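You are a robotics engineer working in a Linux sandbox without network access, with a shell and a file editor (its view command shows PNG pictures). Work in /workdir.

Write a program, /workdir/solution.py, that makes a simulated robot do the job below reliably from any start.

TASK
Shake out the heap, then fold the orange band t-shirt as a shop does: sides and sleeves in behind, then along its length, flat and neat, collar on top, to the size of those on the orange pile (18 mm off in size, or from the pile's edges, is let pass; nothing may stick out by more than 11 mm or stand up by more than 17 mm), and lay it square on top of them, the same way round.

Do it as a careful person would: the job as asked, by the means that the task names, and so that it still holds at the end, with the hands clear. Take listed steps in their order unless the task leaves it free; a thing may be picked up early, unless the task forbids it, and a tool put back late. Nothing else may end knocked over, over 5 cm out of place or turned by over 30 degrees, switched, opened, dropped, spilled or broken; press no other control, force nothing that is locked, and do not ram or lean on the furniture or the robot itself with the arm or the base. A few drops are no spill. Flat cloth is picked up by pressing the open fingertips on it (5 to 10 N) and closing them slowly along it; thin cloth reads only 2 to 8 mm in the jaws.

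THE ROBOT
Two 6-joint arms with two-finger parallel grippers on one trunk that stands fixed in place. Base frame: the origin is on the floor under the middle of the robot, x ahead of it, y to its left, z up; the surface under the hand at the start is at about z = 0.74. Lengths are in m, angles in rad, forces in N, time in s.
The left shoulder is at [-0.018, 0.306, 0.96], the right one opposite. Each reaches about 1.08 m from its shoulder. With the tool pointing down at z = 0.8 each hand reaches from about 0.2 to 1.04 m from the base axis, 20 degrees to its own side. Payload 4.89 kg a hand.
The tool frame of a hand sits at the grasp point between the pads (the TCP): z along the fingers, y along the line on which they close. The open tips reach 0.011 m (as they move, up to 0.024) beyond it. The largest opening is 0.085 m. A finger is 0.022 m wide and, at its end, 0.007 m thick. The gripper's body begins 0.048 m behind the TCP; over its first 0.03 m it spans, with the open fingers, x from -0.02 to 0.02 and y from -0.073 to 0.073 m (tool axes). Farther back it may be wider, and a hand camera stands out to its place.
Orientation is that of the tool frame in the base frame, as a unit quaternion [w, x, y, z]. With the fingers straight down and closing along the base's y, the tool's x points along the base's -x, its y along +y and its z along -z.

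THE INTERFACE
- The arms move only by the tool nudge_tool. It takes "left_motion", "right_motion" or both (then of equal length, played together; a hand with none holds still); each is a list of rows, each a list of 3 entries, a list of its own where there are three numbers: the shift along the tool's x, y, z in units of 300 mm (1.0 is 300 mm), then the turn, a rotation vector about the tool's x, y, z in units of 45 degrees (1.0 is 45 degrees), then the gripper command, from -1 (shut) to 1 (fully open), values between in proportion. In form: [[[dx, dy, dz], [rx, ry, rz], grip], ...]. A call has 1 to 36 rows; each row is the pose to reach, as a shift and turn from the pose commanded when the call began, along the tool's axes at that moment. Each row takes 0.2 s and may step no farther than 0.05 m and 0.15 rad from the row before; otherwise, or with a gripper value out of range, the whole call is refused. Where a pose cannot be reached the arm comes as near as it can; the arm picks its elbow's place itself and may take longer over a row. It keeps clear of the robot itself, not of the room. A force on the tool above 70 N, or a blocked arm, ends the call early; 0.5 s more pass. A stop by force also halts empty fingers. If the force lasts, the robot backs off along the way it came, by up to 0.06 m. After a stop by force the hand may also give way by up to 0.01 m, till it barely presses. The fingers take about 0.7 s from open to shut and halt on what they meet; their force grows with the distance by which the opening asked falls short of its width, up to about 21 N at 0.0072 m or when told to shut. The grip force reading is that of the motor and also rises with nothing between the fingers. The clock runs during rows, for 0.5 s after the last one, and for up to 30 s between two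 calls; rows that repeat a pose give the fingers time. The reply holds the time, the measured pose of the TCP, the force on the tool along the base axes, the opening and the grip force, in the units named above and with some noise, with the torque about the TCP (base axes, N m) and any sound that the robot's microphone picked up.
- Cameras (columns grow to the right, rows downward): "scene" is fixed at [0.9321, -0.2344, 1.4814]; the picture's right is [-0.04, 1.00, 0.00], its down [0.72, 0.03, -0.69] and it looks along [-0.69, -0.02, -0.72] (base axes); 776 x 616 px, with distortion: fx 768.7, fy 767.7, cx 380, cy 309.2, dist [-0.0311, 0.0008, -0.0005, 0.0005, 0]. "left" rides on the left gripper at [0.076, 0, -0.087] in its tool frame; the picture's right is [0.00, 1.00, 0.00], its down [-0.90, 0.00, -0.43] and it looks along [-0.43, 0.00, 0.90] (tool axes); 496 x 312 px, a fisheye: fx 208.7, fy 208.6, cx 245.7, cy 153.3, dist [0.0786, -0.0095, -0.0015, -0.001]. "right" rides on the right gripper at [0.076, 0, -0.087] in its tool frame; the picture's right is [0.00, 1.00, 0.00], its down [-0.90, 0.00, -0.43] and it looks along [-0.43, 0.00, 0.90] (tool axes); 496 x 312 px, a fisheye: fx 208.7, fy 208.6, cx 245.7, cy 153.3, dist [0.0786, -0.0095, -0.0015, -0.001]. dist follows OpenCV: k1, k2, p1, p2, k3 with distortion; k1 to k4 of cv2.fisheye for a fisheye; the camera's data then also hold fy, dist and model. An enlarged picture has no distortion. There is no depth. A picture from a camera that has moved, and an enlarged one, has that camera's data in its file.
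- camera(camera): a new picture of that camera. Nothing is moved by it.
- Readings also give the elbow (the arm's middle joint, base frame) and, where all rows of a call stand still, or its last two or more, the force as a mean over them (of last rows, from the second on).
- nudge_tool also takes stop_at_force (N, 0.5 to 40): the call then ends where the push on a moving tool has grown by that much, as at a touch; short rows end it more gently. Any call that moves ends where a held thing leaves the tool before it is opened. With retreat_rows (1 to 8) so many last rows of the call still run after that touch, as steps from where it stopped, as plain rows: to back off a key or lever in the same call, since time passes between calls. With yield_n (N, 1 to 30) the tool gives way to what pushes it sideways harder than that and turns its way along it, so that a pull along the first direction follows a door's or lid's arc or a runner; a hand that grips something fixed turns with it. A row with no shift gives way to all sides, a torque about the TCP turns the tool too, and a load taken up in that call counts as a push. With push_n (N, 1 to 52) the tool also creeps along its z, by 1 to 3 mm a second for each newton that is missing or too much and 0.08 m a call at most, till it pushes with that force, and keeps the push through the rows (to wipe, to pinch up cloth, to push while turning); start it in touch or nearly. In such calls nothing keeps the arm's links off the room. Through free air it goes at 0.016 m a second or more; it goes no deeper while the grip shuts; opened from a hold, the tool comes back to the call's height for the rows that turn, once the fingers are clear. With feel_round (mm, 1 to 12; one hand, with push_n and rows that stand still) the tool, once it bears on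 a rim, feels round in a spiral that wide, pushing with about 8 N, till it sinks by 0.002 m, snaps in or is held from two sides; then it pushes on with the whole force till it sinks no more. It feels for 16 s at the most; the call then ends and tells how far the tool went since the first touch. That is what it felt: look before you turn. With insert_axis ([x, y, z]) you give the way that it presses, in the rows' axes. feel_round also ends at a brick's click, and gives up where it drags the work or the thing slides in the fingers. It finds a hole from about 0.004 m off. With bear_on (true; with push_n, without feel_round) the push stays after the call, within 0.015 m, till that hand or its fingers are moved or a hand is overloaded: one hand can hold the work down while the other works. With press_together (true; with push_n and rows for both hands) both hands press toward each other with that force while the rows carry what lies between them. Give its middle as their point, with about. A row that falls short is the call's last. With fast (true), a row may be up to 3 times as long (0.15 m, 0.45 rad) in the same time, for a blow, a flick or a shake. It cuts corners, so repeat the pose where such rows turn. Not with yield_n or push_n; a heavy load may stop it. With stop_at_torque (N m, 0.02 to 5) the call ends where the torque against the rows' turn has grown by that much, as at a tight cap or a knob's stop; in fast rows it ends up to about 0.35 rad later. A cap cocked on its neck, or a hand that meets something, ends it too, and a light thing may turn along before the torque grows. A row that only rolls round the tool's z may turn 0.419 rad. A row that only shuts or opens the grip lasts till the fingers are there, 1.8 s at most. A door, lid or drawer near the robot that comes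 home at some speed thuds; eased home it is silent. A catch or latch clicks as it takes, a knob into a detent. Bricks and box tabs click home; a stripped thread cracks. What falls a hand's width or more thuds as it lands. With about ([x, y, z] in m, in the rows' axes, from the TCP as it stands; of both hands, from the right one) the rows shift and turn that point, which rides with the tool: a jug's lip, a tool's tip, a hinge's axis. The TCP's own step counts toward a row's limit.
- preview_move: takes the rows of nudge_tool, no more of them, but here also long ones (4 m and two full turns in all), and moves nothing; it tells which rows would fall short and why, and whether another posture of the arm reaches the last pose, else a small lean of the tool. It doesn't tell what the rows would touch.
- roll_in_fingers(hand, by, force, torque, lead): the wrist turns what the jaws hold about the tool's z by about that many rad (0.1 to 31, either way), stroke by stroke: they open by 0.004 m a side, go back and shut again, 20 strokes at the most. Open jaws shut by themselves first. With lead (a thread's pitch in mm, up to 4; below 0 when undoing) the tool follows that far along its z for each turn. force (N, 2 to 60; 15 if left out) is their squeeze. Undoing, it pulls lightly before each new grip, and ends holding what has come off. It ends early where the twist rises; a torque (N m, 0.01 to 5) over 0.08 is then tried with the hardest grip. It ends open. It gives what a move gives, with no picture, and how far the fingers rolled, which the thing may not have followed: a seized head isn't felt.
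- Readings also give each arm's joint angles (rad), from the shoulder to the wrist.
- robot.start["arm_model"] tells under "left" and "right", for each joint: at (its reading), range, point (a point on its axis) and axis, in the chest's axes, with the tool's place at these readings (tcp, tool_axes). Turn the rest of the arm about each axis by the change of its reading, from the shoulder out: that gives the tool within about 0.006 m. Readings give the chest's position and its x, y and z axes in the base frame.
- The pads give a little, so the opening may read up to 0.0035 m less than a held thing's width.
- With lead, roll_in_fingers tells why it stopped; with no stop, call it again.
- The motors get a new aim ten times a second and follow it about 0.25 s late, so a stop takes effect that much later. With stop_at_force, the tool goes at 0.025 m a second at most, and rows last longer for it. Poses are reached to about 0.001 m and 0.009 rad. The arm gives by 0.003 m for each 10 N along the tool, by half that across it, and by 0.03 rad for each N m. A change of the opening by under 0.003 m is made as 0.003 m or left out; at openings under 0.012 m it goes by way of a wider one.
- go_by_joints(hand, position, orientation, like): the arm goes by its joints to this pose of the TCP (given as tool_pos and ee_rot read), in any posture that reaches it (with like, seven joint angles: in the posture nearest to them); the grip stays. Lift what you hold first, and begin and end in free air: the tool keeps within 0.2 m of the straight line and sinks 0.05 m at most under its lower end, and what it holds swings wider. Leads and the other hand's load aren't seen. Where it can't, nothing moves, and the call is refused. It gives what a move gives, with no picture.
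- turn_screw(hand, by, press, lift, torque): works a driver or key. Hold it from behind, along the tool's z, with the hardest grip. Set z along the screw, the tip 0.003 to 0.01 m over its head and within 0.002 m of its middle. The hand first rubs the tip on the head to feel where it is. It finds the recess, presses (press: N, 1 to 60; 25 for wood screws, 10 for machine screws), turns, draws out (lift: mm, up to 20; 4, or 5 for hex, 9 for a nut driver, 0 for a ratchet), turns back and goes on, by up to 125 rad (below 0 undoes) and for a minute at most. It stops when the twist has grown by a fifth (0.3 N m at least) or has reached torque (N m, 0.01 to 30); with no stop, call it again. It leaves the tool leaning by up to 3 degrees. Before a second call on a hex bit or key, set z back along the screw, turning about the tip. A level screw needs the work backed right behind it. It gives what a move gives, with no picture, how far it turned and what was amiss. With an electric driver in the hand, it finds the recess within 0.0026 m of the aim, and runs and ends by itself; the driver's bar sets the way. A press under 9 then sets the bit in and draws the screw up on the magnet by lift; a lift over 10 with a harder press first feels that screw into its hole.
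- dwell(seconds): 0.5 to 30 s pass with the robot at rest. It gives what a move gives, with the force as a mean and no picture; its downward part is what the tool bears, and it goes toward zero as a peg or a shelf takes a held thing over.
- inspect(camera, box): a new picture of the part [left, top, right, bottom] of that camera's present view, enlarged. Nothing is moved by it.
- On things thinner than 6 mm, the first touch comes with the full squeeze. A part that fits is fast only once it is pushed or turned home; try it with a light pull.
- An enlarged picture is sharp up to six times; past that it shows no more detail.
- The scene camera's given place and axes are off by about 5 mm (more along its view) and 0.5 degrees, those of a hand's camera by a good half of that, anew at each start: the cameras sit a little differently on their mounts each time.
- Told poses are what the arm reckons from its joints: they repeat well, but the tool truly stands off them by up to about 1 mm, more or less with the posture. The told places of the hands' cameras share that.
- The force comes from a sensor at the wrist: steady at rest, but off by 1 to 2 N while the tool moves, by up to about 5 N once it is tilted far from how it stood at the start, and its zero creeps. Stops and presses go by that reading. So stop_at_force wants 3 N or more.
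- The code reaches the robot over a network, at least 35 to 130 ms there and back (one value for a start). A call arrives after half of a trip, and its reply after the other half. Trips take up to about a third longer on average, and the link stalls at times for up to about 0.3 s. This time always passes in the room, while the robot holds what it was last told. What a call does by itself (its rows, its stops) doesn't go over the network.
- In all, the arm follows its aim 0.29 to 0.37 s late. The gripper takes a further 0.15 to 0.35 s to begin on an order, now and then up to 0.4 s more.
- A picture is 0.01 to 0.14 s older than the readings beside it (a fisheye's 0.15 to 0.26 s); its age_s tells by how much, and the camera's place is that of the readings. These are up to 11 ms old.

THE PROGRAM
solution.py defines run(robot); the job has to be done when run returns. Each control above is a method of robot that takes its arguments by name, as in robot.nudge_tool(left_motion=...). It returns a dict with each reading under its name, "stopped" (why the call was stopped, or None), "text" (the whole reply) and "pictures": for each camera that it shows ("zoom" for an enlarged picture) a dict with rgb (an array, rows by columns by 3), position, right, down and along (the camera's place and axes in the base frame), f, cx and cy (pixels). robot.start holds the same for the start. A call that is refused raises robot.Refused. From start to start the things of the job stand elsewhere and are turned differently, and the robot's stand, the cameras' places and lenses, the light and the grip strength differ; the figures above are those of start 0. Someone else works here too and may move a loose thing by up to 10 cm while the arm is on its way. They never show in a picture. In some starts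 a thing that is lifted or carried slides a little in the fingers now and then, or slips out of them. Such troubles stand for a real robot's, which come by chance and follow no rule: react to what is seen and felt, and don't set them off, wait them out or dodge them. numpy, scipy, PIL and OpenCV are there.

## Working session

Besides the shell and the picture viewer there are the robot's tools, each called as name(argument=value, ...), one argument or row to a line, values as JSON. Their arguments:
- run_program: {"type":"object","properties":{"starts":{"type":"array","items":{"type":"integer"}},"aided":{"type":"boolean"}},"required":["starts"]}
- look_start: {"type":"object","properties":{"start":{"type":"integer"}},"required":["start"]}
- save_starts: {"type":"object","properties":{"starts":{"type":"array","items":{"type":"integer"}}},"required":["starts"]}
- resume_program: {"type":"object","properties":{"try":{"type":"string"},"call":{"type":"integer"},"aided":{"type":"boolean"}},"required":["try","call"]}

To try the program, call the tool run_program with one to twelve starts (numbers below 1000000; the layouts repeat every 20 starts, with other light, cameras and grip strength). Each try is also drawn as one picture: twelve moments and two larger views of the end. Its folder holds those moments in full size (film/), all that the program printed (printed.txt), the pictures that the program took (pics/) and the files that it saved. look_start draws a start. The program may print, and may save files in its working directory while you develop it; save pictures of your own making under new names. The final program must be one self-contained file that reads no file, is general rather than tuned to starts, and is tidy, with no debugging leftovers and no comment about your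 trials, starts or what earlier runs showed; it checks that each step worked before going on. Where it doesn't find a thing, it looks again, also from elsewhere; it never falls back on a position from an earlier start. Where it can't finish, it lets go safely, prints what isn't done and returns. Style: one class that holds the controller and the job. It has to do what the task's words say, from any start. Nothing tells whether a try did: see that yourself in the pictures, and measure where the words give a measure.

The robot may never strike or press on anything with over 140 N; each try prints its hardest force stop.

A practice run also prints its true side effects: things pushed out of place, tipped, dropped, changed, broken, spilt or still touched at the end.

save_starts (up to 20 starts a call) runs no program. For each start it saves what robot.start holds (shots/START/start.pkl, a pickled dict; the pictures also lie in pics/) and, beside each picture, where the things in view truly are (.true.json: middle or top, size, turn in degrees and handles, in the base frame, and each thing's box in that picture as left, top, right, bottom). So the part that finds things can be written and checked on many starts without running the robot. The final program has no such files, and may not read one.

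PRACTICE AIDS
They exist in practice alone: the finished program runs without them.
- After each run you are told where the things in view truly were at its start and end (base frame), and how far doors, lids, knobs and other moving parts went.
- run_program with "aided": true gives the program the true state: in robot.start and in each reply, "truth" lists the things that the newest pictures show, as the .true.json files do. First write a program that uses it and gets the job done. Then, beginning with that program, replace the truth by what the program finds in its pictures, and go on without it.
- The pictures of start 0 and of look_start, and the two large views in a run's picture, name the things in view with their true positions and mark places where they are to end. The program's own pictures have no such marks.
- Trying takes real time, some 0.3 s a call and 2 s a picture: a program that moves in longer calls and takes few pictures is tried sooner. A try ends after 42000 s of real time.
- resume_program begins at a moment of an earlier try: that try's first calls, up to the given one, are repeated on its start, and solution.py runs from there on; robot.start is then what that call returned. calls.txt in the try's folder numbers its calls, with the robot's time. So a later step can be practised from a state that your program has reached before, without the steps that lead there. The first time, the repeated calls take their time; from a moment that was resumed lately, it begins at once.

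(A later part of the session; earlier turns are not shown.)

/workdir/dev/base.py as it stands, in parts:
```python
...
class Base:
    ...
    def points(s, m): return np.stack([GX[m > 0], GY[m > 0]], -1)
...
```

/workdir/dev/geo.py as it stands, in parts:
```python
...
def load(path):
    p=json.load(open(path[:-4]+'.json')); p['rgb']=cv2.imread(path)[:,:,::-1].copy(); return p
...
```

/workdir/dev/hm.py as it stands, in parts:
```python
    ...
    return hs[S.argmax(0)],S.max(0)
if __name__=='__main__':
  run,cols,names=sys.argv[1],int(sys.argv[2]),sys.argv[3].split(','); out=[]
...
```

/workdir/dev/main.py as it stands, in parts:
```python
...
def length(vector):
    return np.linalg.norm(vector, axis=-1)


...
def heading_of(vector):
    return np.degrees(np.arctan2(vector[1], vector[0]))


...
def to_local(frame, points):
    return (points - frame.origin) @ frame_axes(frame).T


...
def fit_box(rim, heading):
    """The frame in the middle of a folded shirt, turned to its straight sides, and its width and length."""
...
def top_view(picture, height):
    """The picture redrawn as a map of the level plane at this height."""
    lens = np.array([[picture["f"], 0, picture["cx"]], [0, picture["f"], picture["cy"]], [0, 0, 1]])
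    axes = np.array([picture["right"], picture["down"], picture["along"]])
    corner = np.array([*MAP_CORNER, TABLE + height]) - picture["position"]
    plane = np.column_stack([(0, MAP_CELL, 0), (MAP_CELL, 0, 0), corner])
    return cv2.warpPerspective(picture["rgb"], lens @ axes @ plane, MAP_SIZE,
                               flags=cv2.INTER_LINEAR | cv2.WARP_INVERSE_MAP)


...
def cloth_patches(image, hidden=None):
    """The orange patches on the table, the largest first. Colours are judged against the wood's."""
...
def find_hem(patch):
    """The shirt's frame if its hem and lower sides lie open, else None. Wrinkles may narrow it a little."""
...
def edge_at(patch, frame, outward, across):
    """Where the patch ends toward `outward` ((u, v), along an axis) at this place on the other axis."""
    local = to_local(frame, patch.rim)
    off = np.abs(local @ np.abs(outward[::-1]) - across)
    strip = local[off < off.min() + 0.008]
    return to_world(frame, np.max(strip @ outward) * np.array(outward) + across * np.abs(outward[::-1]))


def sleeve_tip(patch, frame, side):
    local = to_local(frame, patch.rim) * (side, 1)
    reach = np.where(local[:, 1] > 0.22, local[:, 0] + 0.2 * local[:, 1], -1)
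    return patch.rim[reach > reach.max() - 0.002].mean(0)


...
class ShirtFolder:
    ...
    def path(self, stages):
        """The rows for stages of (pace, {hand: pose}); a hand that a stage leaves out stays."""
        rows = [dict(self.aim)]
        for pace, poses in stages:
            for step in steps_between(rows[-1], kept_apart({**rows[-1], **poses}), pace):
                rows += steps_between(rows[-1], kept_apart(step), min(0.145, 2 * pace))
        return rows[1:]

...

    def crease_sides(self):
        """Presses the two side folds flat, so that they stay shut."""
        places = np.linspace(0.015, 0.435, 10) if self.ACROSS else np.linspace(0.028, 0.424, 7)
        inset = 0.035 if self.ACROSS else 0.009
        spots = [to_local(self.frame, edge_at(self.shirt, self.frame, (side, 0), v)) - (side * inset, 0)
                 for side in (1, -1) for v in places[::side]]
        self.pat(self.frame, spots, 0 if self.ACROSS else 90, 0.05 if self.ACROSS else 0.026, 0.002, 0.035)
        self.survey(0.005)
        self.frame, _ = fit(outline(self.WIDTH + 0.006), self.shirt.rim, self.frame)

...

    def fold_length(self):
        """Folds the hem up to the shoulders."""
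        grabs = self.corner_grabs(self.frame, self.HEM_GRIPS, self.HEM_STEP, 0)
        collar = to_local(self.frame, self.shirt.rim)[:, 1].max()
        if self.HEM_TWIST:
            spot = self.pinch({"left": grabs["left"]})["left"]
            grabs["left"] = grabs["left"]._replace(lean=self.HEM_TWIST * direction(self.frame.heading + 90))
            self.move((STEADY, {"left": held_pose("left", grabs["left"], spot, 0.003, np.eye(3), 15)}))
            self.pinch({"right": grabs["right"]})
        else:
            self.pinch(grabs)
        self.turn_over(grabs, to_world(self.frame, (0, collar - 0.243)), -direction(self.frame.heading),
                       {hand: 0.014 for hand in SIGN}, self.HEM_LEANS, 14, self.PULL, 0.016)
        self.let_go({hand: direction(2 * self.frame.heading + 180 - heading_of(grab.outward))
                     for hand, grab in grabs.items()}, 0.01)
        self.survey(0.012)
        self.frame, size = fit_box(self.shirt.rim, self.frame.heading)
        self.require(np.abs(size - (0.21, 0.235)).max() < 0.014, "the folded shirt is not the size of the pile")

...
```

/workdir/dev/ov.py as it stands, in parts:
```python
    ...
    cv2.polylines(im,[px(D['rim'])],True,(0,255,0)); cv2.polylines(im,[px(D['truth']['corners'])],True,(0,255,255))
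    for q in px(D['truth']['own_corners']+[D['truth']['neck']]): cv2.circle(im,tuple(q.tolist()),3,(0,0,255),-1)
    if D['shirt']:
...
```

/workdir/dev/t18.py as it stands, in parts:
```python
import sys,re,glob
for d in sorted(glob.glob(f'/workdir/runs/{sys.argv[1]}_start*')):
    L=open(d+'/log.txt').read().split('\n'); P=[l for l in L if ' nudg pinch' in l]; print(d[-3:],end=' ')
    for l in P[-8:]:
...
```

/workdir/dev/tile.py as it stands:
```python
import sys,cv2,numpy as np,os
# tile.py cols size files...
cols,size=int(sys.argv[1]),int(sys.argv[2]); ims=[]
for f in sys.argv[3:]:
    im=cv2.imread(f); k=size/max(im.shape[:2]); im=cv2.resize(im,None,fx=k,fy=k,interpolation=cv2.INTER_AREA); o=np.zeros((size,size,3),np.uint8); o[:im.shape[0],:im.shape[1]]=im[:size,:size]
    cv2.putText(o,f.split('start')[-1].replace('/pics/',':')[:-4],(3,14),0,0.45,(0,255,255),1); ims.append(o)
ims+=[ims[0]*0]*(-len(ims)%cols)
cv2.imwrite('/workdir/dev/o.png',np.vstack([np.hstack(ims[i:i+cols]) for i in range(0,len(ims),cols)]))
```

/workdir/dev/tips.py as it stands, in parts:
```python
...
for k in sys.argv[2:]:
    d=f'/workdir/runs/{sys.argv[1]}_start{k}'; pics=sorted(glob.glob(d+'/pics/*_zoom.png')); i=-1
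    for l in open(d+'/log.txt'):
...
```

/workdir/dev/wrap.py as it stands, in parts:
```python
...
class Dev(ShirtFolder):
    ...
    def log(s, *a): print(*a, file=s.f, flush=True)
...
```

View /workdir/dev/o.png

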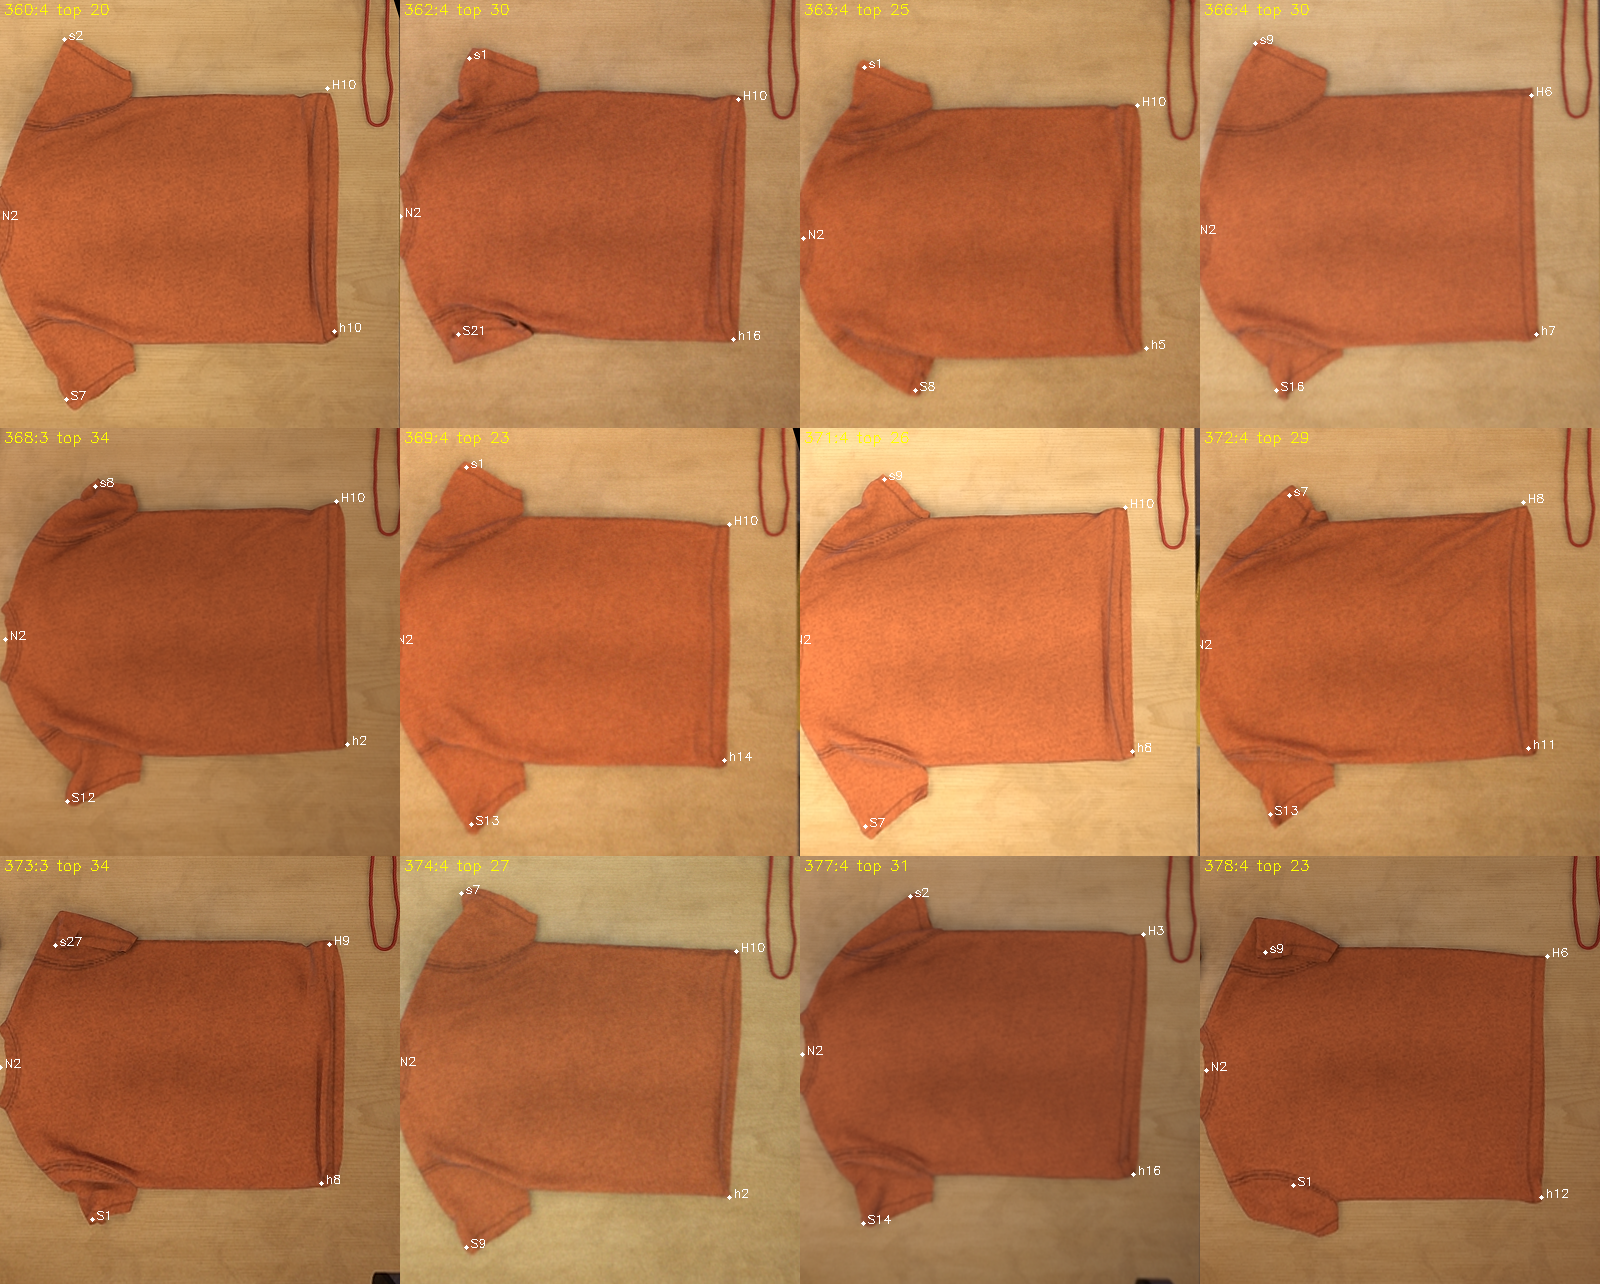

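```bash
cd /workdir && cat > dev/t20.py <<'E'
import sys,cv2,numpy as np,glob,json,re
sys.path.insert(0,'/workdir/dev')
from geo import load
import main as M
# t20.py run: strip and packet measures
def stage(d,act):
    pics=sorted(glob.glob(d+'/pics/*_zoom.png')); i=-1; last=None; shift=np.zeros(3)
    for l in open(d+'/log.txt'):
        if l[0]=='#' and ' insp ' in l: i+=1
        if l.startswith('    pile'): shift=np.array(l.split('shift [')[1].strip(' ]\n').split(),float)
        if l.startswith('    ==') and l.split()[2]==act: last=pics[i],json.loads(l[l.index('{'):])
    if not last: return None
    p=load(last[0]); p['position']=np.array(p['position'])+shift*(-1,1,-1); return p,last[1]
def patch(p,h,T):
    c=np.mean(T['corners'],0)[:2]; return min(M.cloth_patches(M.top_view(p,h)),key=lambda q:M.length(q.points.mean(0)-c))
if __name__=='__main__':
  for d in sorted(glob.glob(f'/workdir/runs/{sys.argv[1]}_start*')):
    s=stage(d,'crease_sides')
    if not s: continue
    P=patch(s[0],0.004,s[1]); F,size=M.fit_box(P.rim,-90); L=M.to_local(F,P.rim); v0=np.percentile(L[:,1],3)
    e=lambda F,P,sd,v:M.to_local(F,M.edge_at(P,F,(sd,0),v))[0]*sd+0.001
    o=f"{d[-3:]} strip h{F.heading+90:5.1f} L{1000*(L[:,1].max()-v0):.0f} far "+' '.join(f"{1000*e(F,P,1,v0+v):.0f}" for v in (.02,.12,.24,.34,.41))+' near '+' '.join(f"{1000*e(F,P,-1,v0+v):.0f}" for v in (.02,.12,.24,.34,.41))
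    loc=lambda F,T:np.round(1000*M.to_local(F,np.array(T['own_corners'][:2]+[T['neck']])[:,:2])).astype(int)
    a=loc(F,s[1]); o+=f" HhN {a[:,0].tolist()}"
    s2=stage(d,'fold_length')
    if s2:
        P2=patch(s2[0],0.012,s2[1]); F2,size=M.fit_box(P2.rim,-90); L2=M.to_local(F2,P2.rim); a=loc(F2,s2[1]); ends=[M.to_local(F2,M.edge_at(P2,F2,(0,-1),u))[1] for u in (-.07,0,.07)]
        o+=f" | packet h{F2.heading+90:5.1f} {np.round(1000*size).astype(int).tolist()} fold {[round(1000*(x-ends[1])) for x in ends]} HhN u{a[:,0].tolist()} v{(a[:,1]-round(1000*ends[1])).tolist()} Nmove {np.round(1000*np.diff(M.to_local(F,np.array([s[1]['neck'][:2],s2[1]['neck'][:2]])),axis=0)[0]).astype(int).tolist()}"
    print(o)
E
python3 dev/t20.py 015; python3 dev/tile.py 6 260 $(for k in 362 366 374; do for n in f1l f1r h1l h1r h2l h2r; do echo runs/015_start$k/v_$n.png; done; done)
```

```text
360 strip h -1.1 L483 far 99 105 107 107 107 near 105 105 107 107 107 HhN [-29, 34, 9] | packet h -2.8 [217, 241] fold [5, 0, -1] HhN u[-51, 44, 11] v[225, 216, 238] Nmove [5, -131]
362 strip h  0.7 L487 far 106 108 109 110 109 near 101 108 107 107 113 HhN [-31, 38, -3] | packet h  1.0 [215, 240] fold [5, 0, 3] HhN u[-49, 30, 0] v[235, 228, 240] Nmove [9, -134]
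363 strip h  1.6 L492 far 99 110 113 114 104 near 115 112 112 110 114 HhN [-44, 36, -11] | packet h -3.4 [223, 249] fold [12, 0, -2] HhN u[-32, 52, -4] v[237, 217, 244] Nmove [-10, -133]
366 strip h  3.8 L491 far 103 108 109 107 103 near 108 110 109 105 108 HhN [-40, 48, -3] | packet h  2.2 [217, 242] fold [4, 0, 1] HhN u[-33, 56, -8] v[243, 225, 236] Nmove [-15, -132]
368 strip h  2.5 L489 far 104 108 106 107 107 near 103 107 106 107 112 HhN [-28, 49, -4] | packet h  7.8 [219, 241] fold [7, 0, 0] HhN u[-32, 54, -11] v[237, 222, 241] Nmove [-15, -102]
369 strip h  0.7 L488 far 109 110 113 114 113 near 109 110 113 113 114 HhN [-42, 47, 2] | packet h  0.1 [242, 246] fold [6, 0, 0] HhN u[-74, 51, 20] v[230, 223, 244] Nmove [22, -132]
371 strip h  1.4 L491 far 103 111 113 111 111 near 105 112 113 111 111 HhN [-32, 34, -1]
372 strip h  2.8 L470 far 112 117 118 113 105 near 101 112 117 120 61 HhN [-24, 52, 29] | packet h 22.1 [252, 284] fold [-20, 0, 24] HhN u[-77, 14, -9] v[183, 213, 215] Nmove [4, -117]
373 strip h -0.2 L488 far 102 109 109 108 110 near 104 107 109 106 108 HhN [-36, 53, -3] | packet h -2.3 [225, 249] fold [5, 0, -1] HhN u[-54, 53, 1] v[220, 184, 245] Nmove [-1, -128]
374 strip h -2.9 L485 far 105 106 108 110 107 near 104 107 109 107 108 HhN [-33, 43, 12] | packet h -3.2 [212, 238] fold [6, 0, 2] HhN u[-42, 39, 15] v[235, 232, 238] Nmove [5, -135]
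377 strip h -1.6 L484 far 115 115 115 115 111 near 100 113 116 113 105 HhN [-40, 54, 14] | packet h  0.1 [228, 248] fold [-2, 0, 8] HhN u[-51, 43, 6] v[214, 225, 245] Nmove [1, -129]
378 strip h -9.3 L608 far 124 135 148 160 167 near 100 93 76 59 54 HhN [-44, 58, 76] | packet h -2.3 [228, 246] fold [2, 0, 5] HhN u[-86, 74, 20] v[231, 227, 243] Nmove [0, -133]
```

View /workdir/dev/o.png

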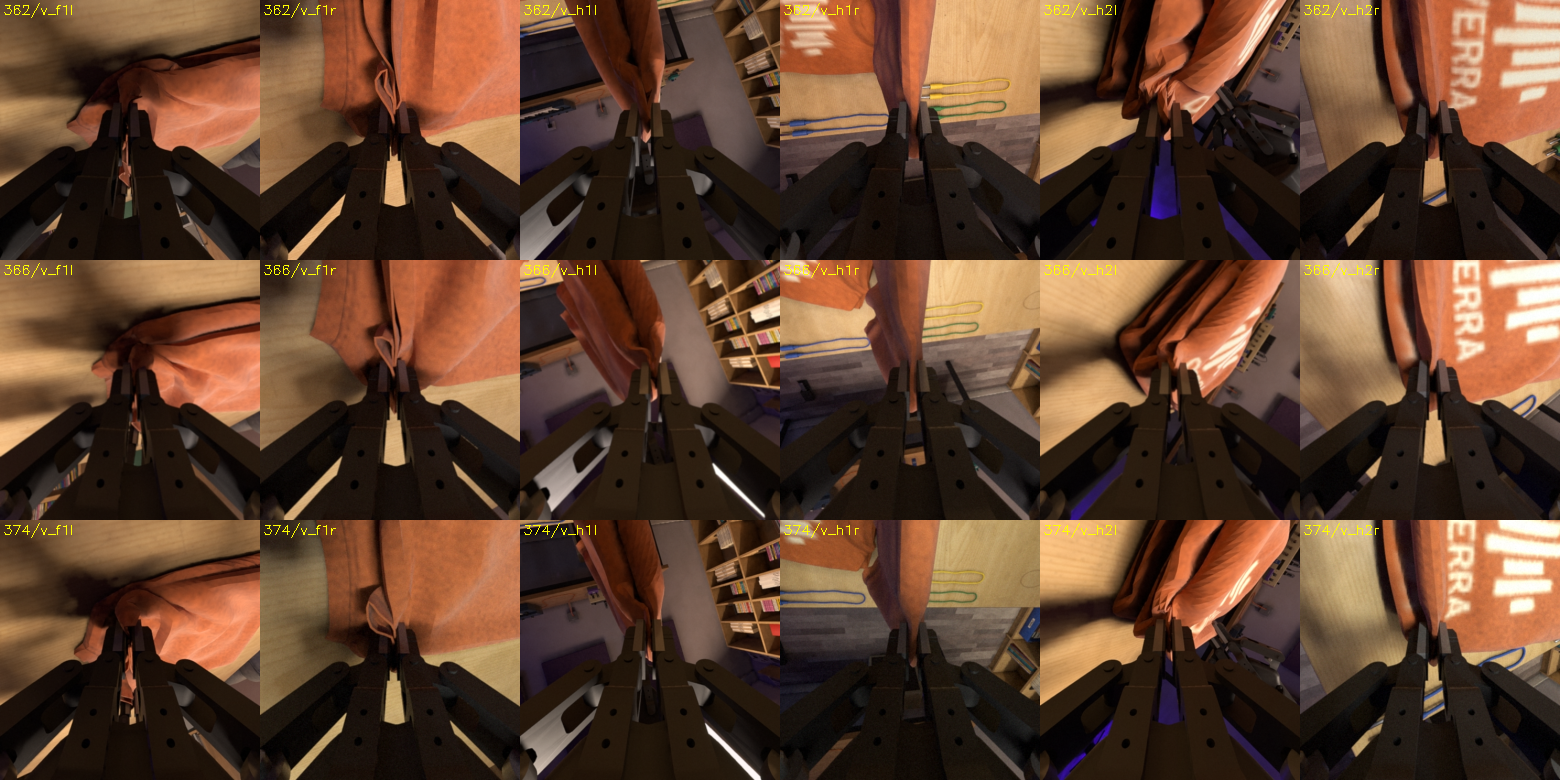

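```bash
cd /workdir
cat > /tmp/sl.py <<'E'
import sys,glob,numpy as np,json
sys.path.insert(0,'/workdir/dev')
import main as M, t20
for run in ('014','015'):
  for d in sorted(glob.glob(f'/workdir/runs/{run}_start*')):
    s=t20.stage(d,'lay_by_hem')
    if not s: continue
    P=t20.patch(s[0],0.004,s[1]); F=M.find_hem(P)
    if not F: continue
    o=d[-3:]; S=M.to_local(F,np.array(s[1]['own_corners'])[2:,:2]); N=M.to_local(F,np.array(s[1]['neck'])[:2]); nv=M.to_local(F,M.edge_at(P,F,(0,1),0))[1]; o+=f' N{np.round(1000*N)} nv{1000*nv:.0f}'
    for side in (1,-1):
        neck=np.array([0.056,nv+0.01]); rim=M.to_local(F,P.rim)*(side,1)-neck; tip=M.to_local(F,M.sleeve_tip(P,F,side))*(side,1)-neck
        ang=[]
        for r in (0.1,0.13,0.16):
            ring=rim[(np.abs(M.length(rim)-r)<0.004)&(rim[:,0]>0)]; ang.append(round(M.heading_of(ring[np.argmax(ring[:,1])])))
        true=S[np.argmax(S[:,0]*side)]*(side,1)-neck
        o+=f' | {ang} tip {M.heading_of(tip):.0f} r{1000*M.length(tip):.0f} true off {1000*M.length(true-tip):.0f}'
    print(o)
E
python3 /tmp/sl.py; python3 -c "
import json,cv2
for n in ('002','004','010'):
    p=json.load(open('/workdir/runs/015_start374/pics/%s_zoom.json'%n)); im=cv2.imread('/workdir/runs/015_start374/pics/%s_zoom.png'%n); print(im.shape,p['f'],p['cx'],p['cy'],(im.sum(2)==0).mean())
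"; cat dev/mock.py
```

```text
340 N[ 14. 479.] nv482 | [-25, -27, -30] tip -32 r241 true off 11 | [-29, -28, -29] tip -30 r225 true off 15
342 N[ 17. 475.] nv475 | [-29, -30, -31] tip -31 r223 true off 6 | [-30, -29, -30] tip -29 r210 true off 17
343 N[ 19. 477.] nv475 | [-27, -29, -32] tip -35 r224 true off 8 | [-36, -36, -37] tip -35 r218 true off 14
346 N[ 13. 476.] nv475 | [-27, -28, -29] tip -30 r243 true off 15 | [-29, -28, -27] tip -28 r225 true off 8
348 N[ 13. 476.] nv475 | [-26, -28, -30] tip -31 r226 true off 12 | [-30, -28, -28] tip -33 r191 true off 13
349 N[ 10. 479.] nv479 | [-27, -28, -29] tip -29 r234 true off 2 | [-37, -40, -43] tip -43 r219 true off 7
351 N[  4. 475.] nv471 | [-25, -27, -30] tip -30 r229 true off 9 | [-30, -30, -31] tip -33 r228 true off 11
352 N[ 13. 477.] nv476 | [-26, -27, -28] tip -30 r214 true off 13 | [-35, -33, -33] tip -35 r228 true off 13
353 N[ 18. 478.] nv476 | [-33, -43, -44] tip -40 r196 true off 9 | [-10, -29, -29] tip -29 r170 true off 35
354 N[  9. 477.] nv477 | [-28, -29, -30] tip -31 r215 true off 21 | [-31, -30, -31] tip -29 r225 true off 12
357 N[ -0. 475.] nv473 | [-27, -27, -27] tip -28 r230 true off 6 | [-30, -31, -33] tip -34 r224 true off 13
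358 N[  4. 474.] nv472 | [-40, -43, -46] tip -45 r185 true off 7 | [45, 51, 30] tip 7 r269 true off 158
360 N[  6. 474.] nv472 | [-27, -27, -28] tip -29 r238 true off 10 | [-31, -30, -29] tip -29 r223 true off 8
362 N[ 11. 475.] nv473 | [-27, -28, -29] tip -30 r180 true off 38 | [-35, -38, -31] tip -31 r199 true off 14
363 N[  7. 476.] nv477 | [-29, -32, -36] tip -44 r236 true off 2 | [-33, -32, -33] tip -29 r212 true off 11
366 N[ 14. 476.] nv472 | [-27, -31, -33] tip -33 r225 true off 10 | [-28, -26, -26] tip -28 r225 true off 10
368 N[  8. 476.] nv471 | [-28, -32, -34] tip -28 r206 true off 9 | [-32, -33, -37] tip -41 r209 true off 9
369 N[ 15. 474.] nv477 | [-28, -30, -30] tip -32 r252 true off 6 | [-32, -31, -31] tip -31 r223 true off 14
371 N[ -1. 477.] nv479 | [-25, -26, -27] tip -28 r245 true off 14 | [-35, -35, -37] tip -40 r229 true off 5
372 N[  7. 477.] nv477 | [-26, -28, -31] tip -30 r229 true off 10 | [-39, -40, -41] tip -43 r222 true off 16
373 N[  3. 472.] nv468 | [-32, -34, -38] tip -37 r210 true off 12 | [59, 48, 31] tip 15 r233 true off 180
374 N[ 16. 476.] nv478 | [-28, -29, -30] tip -32 r249 true off 6 | [-31, -30, -32] tip -30 r212 true off 17
377 N[ 13. 476.] nv471 | [-27, -28, -31] tip -29 r222 true off 10 | [-36, -37, -40] tip -44 r220 true off 7
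378 N[  1. 476.] nv472 | [-25, -25, -26] tip -44 r235 true off 74 | [62, 45, 30] tip 13 r234 true off 183
(496, 496, 3) 294.5 249.5 379.2 0.0
(496, 496, 3) 443.3 248.5 490.1 0.0
import sys, os, pickle, json, glob, numpy as np, cv2, importlib.util
from scipy.spatial.transform import Rotation as Rot
sys.path.insert(0,'/workdir/dev')
from geo import *; from kin import *
import main as M
class Refused(Exception): pass
def W(o,h,P): return M.to_world(M.Frame(np.array(o),h),P)
SL=np.array([(.172,0),(.174,.27),(.275,.31),(.275,.335),(.1,.35)]); SL=np.vstack([SL,SL[::-1]*(-1,1)])
PR=np.array([(.07,.235),(.07,.3),(-.07,.3),(-.07,.235)])
def states(i,pull):
    o=(0.68,-0.02); up=i%2
    S=[([(0.41,-0.26),(0.49,-0.43),(0.62,-0.39),(0.56,-0.24)],None),([(0.84,-0.63),(0.63,-0.2),(0.68,-0.06),(0.78,-0.2)],None)]
    if i%4==2: S+=[(W((0.84,-0.285),165,[(.285,0),(-.285,0),(-.29,.07),(-.2,.2),(-.02,.36),(.05,.33),(0.02,.2)]),None)]
    S+=[(W((0.501,-0.195),-15,SL),W((0.501,-0.195),-15,PR) if i%3==0 else None)]
    if up: S+=[(W(o,-90,M.SHIRT),W(o,-90,PR))]
    S+=[(W(o,-90,M.SHIRT),None),(W(o,-90,M.outline(0.21,(1,))),None),(W(o,-90,M.outline(0.21)),None),(W(np.add(o,(0,pull)),-90,np.maximum(M.outline(0.21),(-1,0.237))),None),(np.zeros((3,2)),None)]
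    return S
class Mock:
    Refused=Refused
    def __init__(s,i,pull):
        s.start=pickle.load(open(f'/workdir/shots/{i}/start.pkl','rb')); s.i=i; s.t=0; s.st={}; s.shape=0; s.S=states(i,pull); s.rec=[]; s.shut=False
        for f in glob.glob(f'/workdir/shots/{i}/pics/*true.json'):
            for t in json.load(open(f))['things']:
                if 'folded' in t['name'] and t['centre'][2]>0.76: s.pile=t
        for h in SIDE:
            w,x,y,z=s.start[h+'_ee_rot']; s.st[h]=[np.array(s.start[h+'_tool_pos']),Rot.from_quat([x,y,z,w]).as_matrix(),1.0]
    def rep(s,text=''):
        r=dict(time=s.t,stopped=None,text=text,pictures={},truth=[s.pile])
        for h,(p,R,g) in s.st.items():
            x,y,z,w=Rot.from_matrix(R).as_quat()
            r.update({h+'_tool_pos':list(p),h+'_ee_rot':[w,x,y,z],h+'_wrist_force':[0,0,0],h+'_grip_width':round(max(0.005,(g+1)*0.0425),4),h+'_finger_force':0})
        return r
    def check(s,ms,fast,long=False):
        txt=''; tr={}
        for h,m in ms.items():
            if m is None: continue
            assert 1<=len(m)<=36; p0,R0,_=s.st[h]; pp,RR=p0,R0; tr[h]=[]
            for i,(d,r,g) in enumerate(m):
                p=p0+R0@np.array(d)*0.3; R=R0@Rot.from_rotvec(np.array(r)*np.pi/4).as_matrix(); k=3 if fast else 1
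                assert long or np.linalg.norm(p-pp)<=0.05*k and Rot.from_matrix(RR.T@R).magnitude()<=0.15*k and -1<=g<=1,(h,i)
                q=ik(h,p,R)
                if q is None or np.any(q[0]<RANGE[:,0]) or np.any(q[0]>RANGE[:,1]): txt+=f'{h} row {i} would fall short {np.round(p,2)} {None if q is None else np.round(q[0],2)};'
                if q is not None:
                    low=min(q[1][n][2]-0.74-0.058 for n in ('w1','w2','w3'))
                    if low<0.008: txt+=f'{h} row {i} short: wrist {low:.3f} over table;'
                pp,RR=p,R; tr[h].append([p,R,g]); n=len(m)
        both=[{h:tr[h][i] if h in tr else s.st[h] for h in SIDE} for i in range(n)]
        cl=[M.clearance({h:M.Pose(*b[h]) for h in SIDE}) for b in both]
        if min(cl)<-0.006: txt+=f'would fall short: clearance {min(cl):.3f} row {np.argmin(cl)}'
        return txt,both
    def preview_move(s,left_motion=None,right_motion=None): return dict(text=s.check(dict(left=left_motion,right=right_motion),0,1)[0])
    def nudge_tool(s,left_motion=None,right_motion=None,fast=False,**kw):
        txt,both=s.check(dict(left=left_motion,right=right_motion),fast)
        if kw.get('stop_at_force'): both=both[:max(1,len(both)//3)]; txt=''
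        s.st=dict(both[-1]); s.t+=len(both)*0.2+0.6; s.rec.append((sys._getframe(3).f_code.co_name+'<'+sys._getframe(4).f_code.co_name,both)); shut=any(v[2]<-0.8 for v in s.st.values())
        if s.shut and not shut: s.shape+=1
        s.shut=shut; r=s.rep(txt); r['stopped']='force' if kw.get('stop_at_force') else None; return r
    def dwell(s,seconds): s.t+=seconds; return s.rep()
    def tex(s,pile):
        im=np.full((550,600,3),(210,165,105),np.uint8); c=lambda P:np.array([[(y+1)/0.002,(x-0.15)/0.002] for x,y in P],np.int32); t=s.pile
        a,b=s.S[min(s.shape,len(s.S)-1)] if not pile else (W(t['centre'][:2],t['yaw']+90,[(.107,.12),(-.107,.12),(-.107,-.12),(.107,-.12)]),W(t['centre'][:2],t['yaw']+90,PR-(0,.33)))
        cv2.fillPoly(im,[c(a)],(190,95,45))
        if b is not None: cv2.fillPoly(im,[c(b)],(230,210,170))
        return im
    def inspect(s,camera,box):
        if camera=='scene': r=s.rep(); r['pictures']['zoom']=s.start['pictures']['scene']; return r
        assert 0<=box[0]<box[2]<=496 and 0<=box[1]<box[3]<=312,box
        p,R,_=s.st[camera]; ax=np.array([[0,1,0],[-0.903,0,-0.43],[-0.43,0,0.903]])@R.T; pos=p+R@[0.076,0,-0.087]
        u,v=(box[0]+box[2])/2-246,(box[1]+box[3])/2-154; r=np.hypot(u,v)+1e-9; t=r/212
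        al=np.array([np.sin(t)*u/r,np.sin(t)*v/r,np.cos(t)])@ax; ri=np.cross(ax[1],al); ri/=np.linalg.norm(ri); dn=np.cross(al,ri)
        f=248/np.tan(max(box[2]-box[0],box[3]-box[1])/2/210); U,V=np.meshgrid(np.arange(496.)-248,np.arange(496.)-248); D=U[...,None]/f*ri+V[...,None]/f*dn+al; ims=[]
        for pile,z in ((0,0.745),(1,0.77)):
            P=pos+R@[0.003,-0.004,0]+D*((z-pos[2])/D[...,2])[...,None]; ims.append(cv2.remap(s.tex(pile),((P[...,1]+1)/0.002).astype('f4'),((P[...,0]-0.15)/0.002).astype('f4'),1))
        rgb=np.where((ims[1][...,1:2]!=165),ims[1],ims[0])
        r=s.rep(); r['pictures']['zoom']=dict(rgb=rgb,position=pos,right=ri,down=dn,along=al,f=f,cx=248,cy=248); return r
def one(k):
    d=f'/tmp/mock/m_start{k}'; os.system(f'rm -rf {d}; mkdir -p {d}'); os.chdir(d)
    sp=importlib.util.spec_from_file_location('sol','/workdir/solution.py'); m=importlib.util.module_from_spec(sp); sp.loader.exec_module(m)
    r=Mock(k%20,m.variant(None,k%100).get('PULL',M.ShirtFolder.PULL)); m.run(r); pickle.dump(r.rec,open('rec.pkl','wb')); L=open('log.txt').readlines()
    print(k,'t',round(r.t,1),''.join({'shake_by_tip':'1','lay_by_tips':'2','lay_by_hem':'H','fold_side':'f','crease_sides':'c','smooth':'s','fold_length':'L','stack':'P'}.get(l.split()[2],'.') for l in L if '==' in l),[' '.join(L[i-1].split()[3:5])+l[7:110].replace('would fall short','').strip() for i,l in enumerate(L) if 'short' in l or 'FAIL' in l],flush=True)
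import multiprocessing as mp
with mp.Pool(4) as p: p.map(one,list(map(int,sys.argv[1:])),1)Traceback (most recent call last):
  File "<string>", line 4, in <module>
    p=json.load(open('/workdir/runs/015_start374/pics/%s_zoom.json'%n)); im=cv2.imread('/workdir/runs/015_start374/pics/%s_zoom.png'%n); print(im.shape,p['f'],p['cx'],p['cy'],(im.sum(2)==0).mean())
                ~~~~^^^^^^^^^^^^^^^^^^^^^^^^^^^^^^^^^^^^^^^^^^^^^^^^^^
FileNotFoundError: [Errno 2] No such file or directory: '/workdir/runs/015_start374/pics/010_zoom.json'
```

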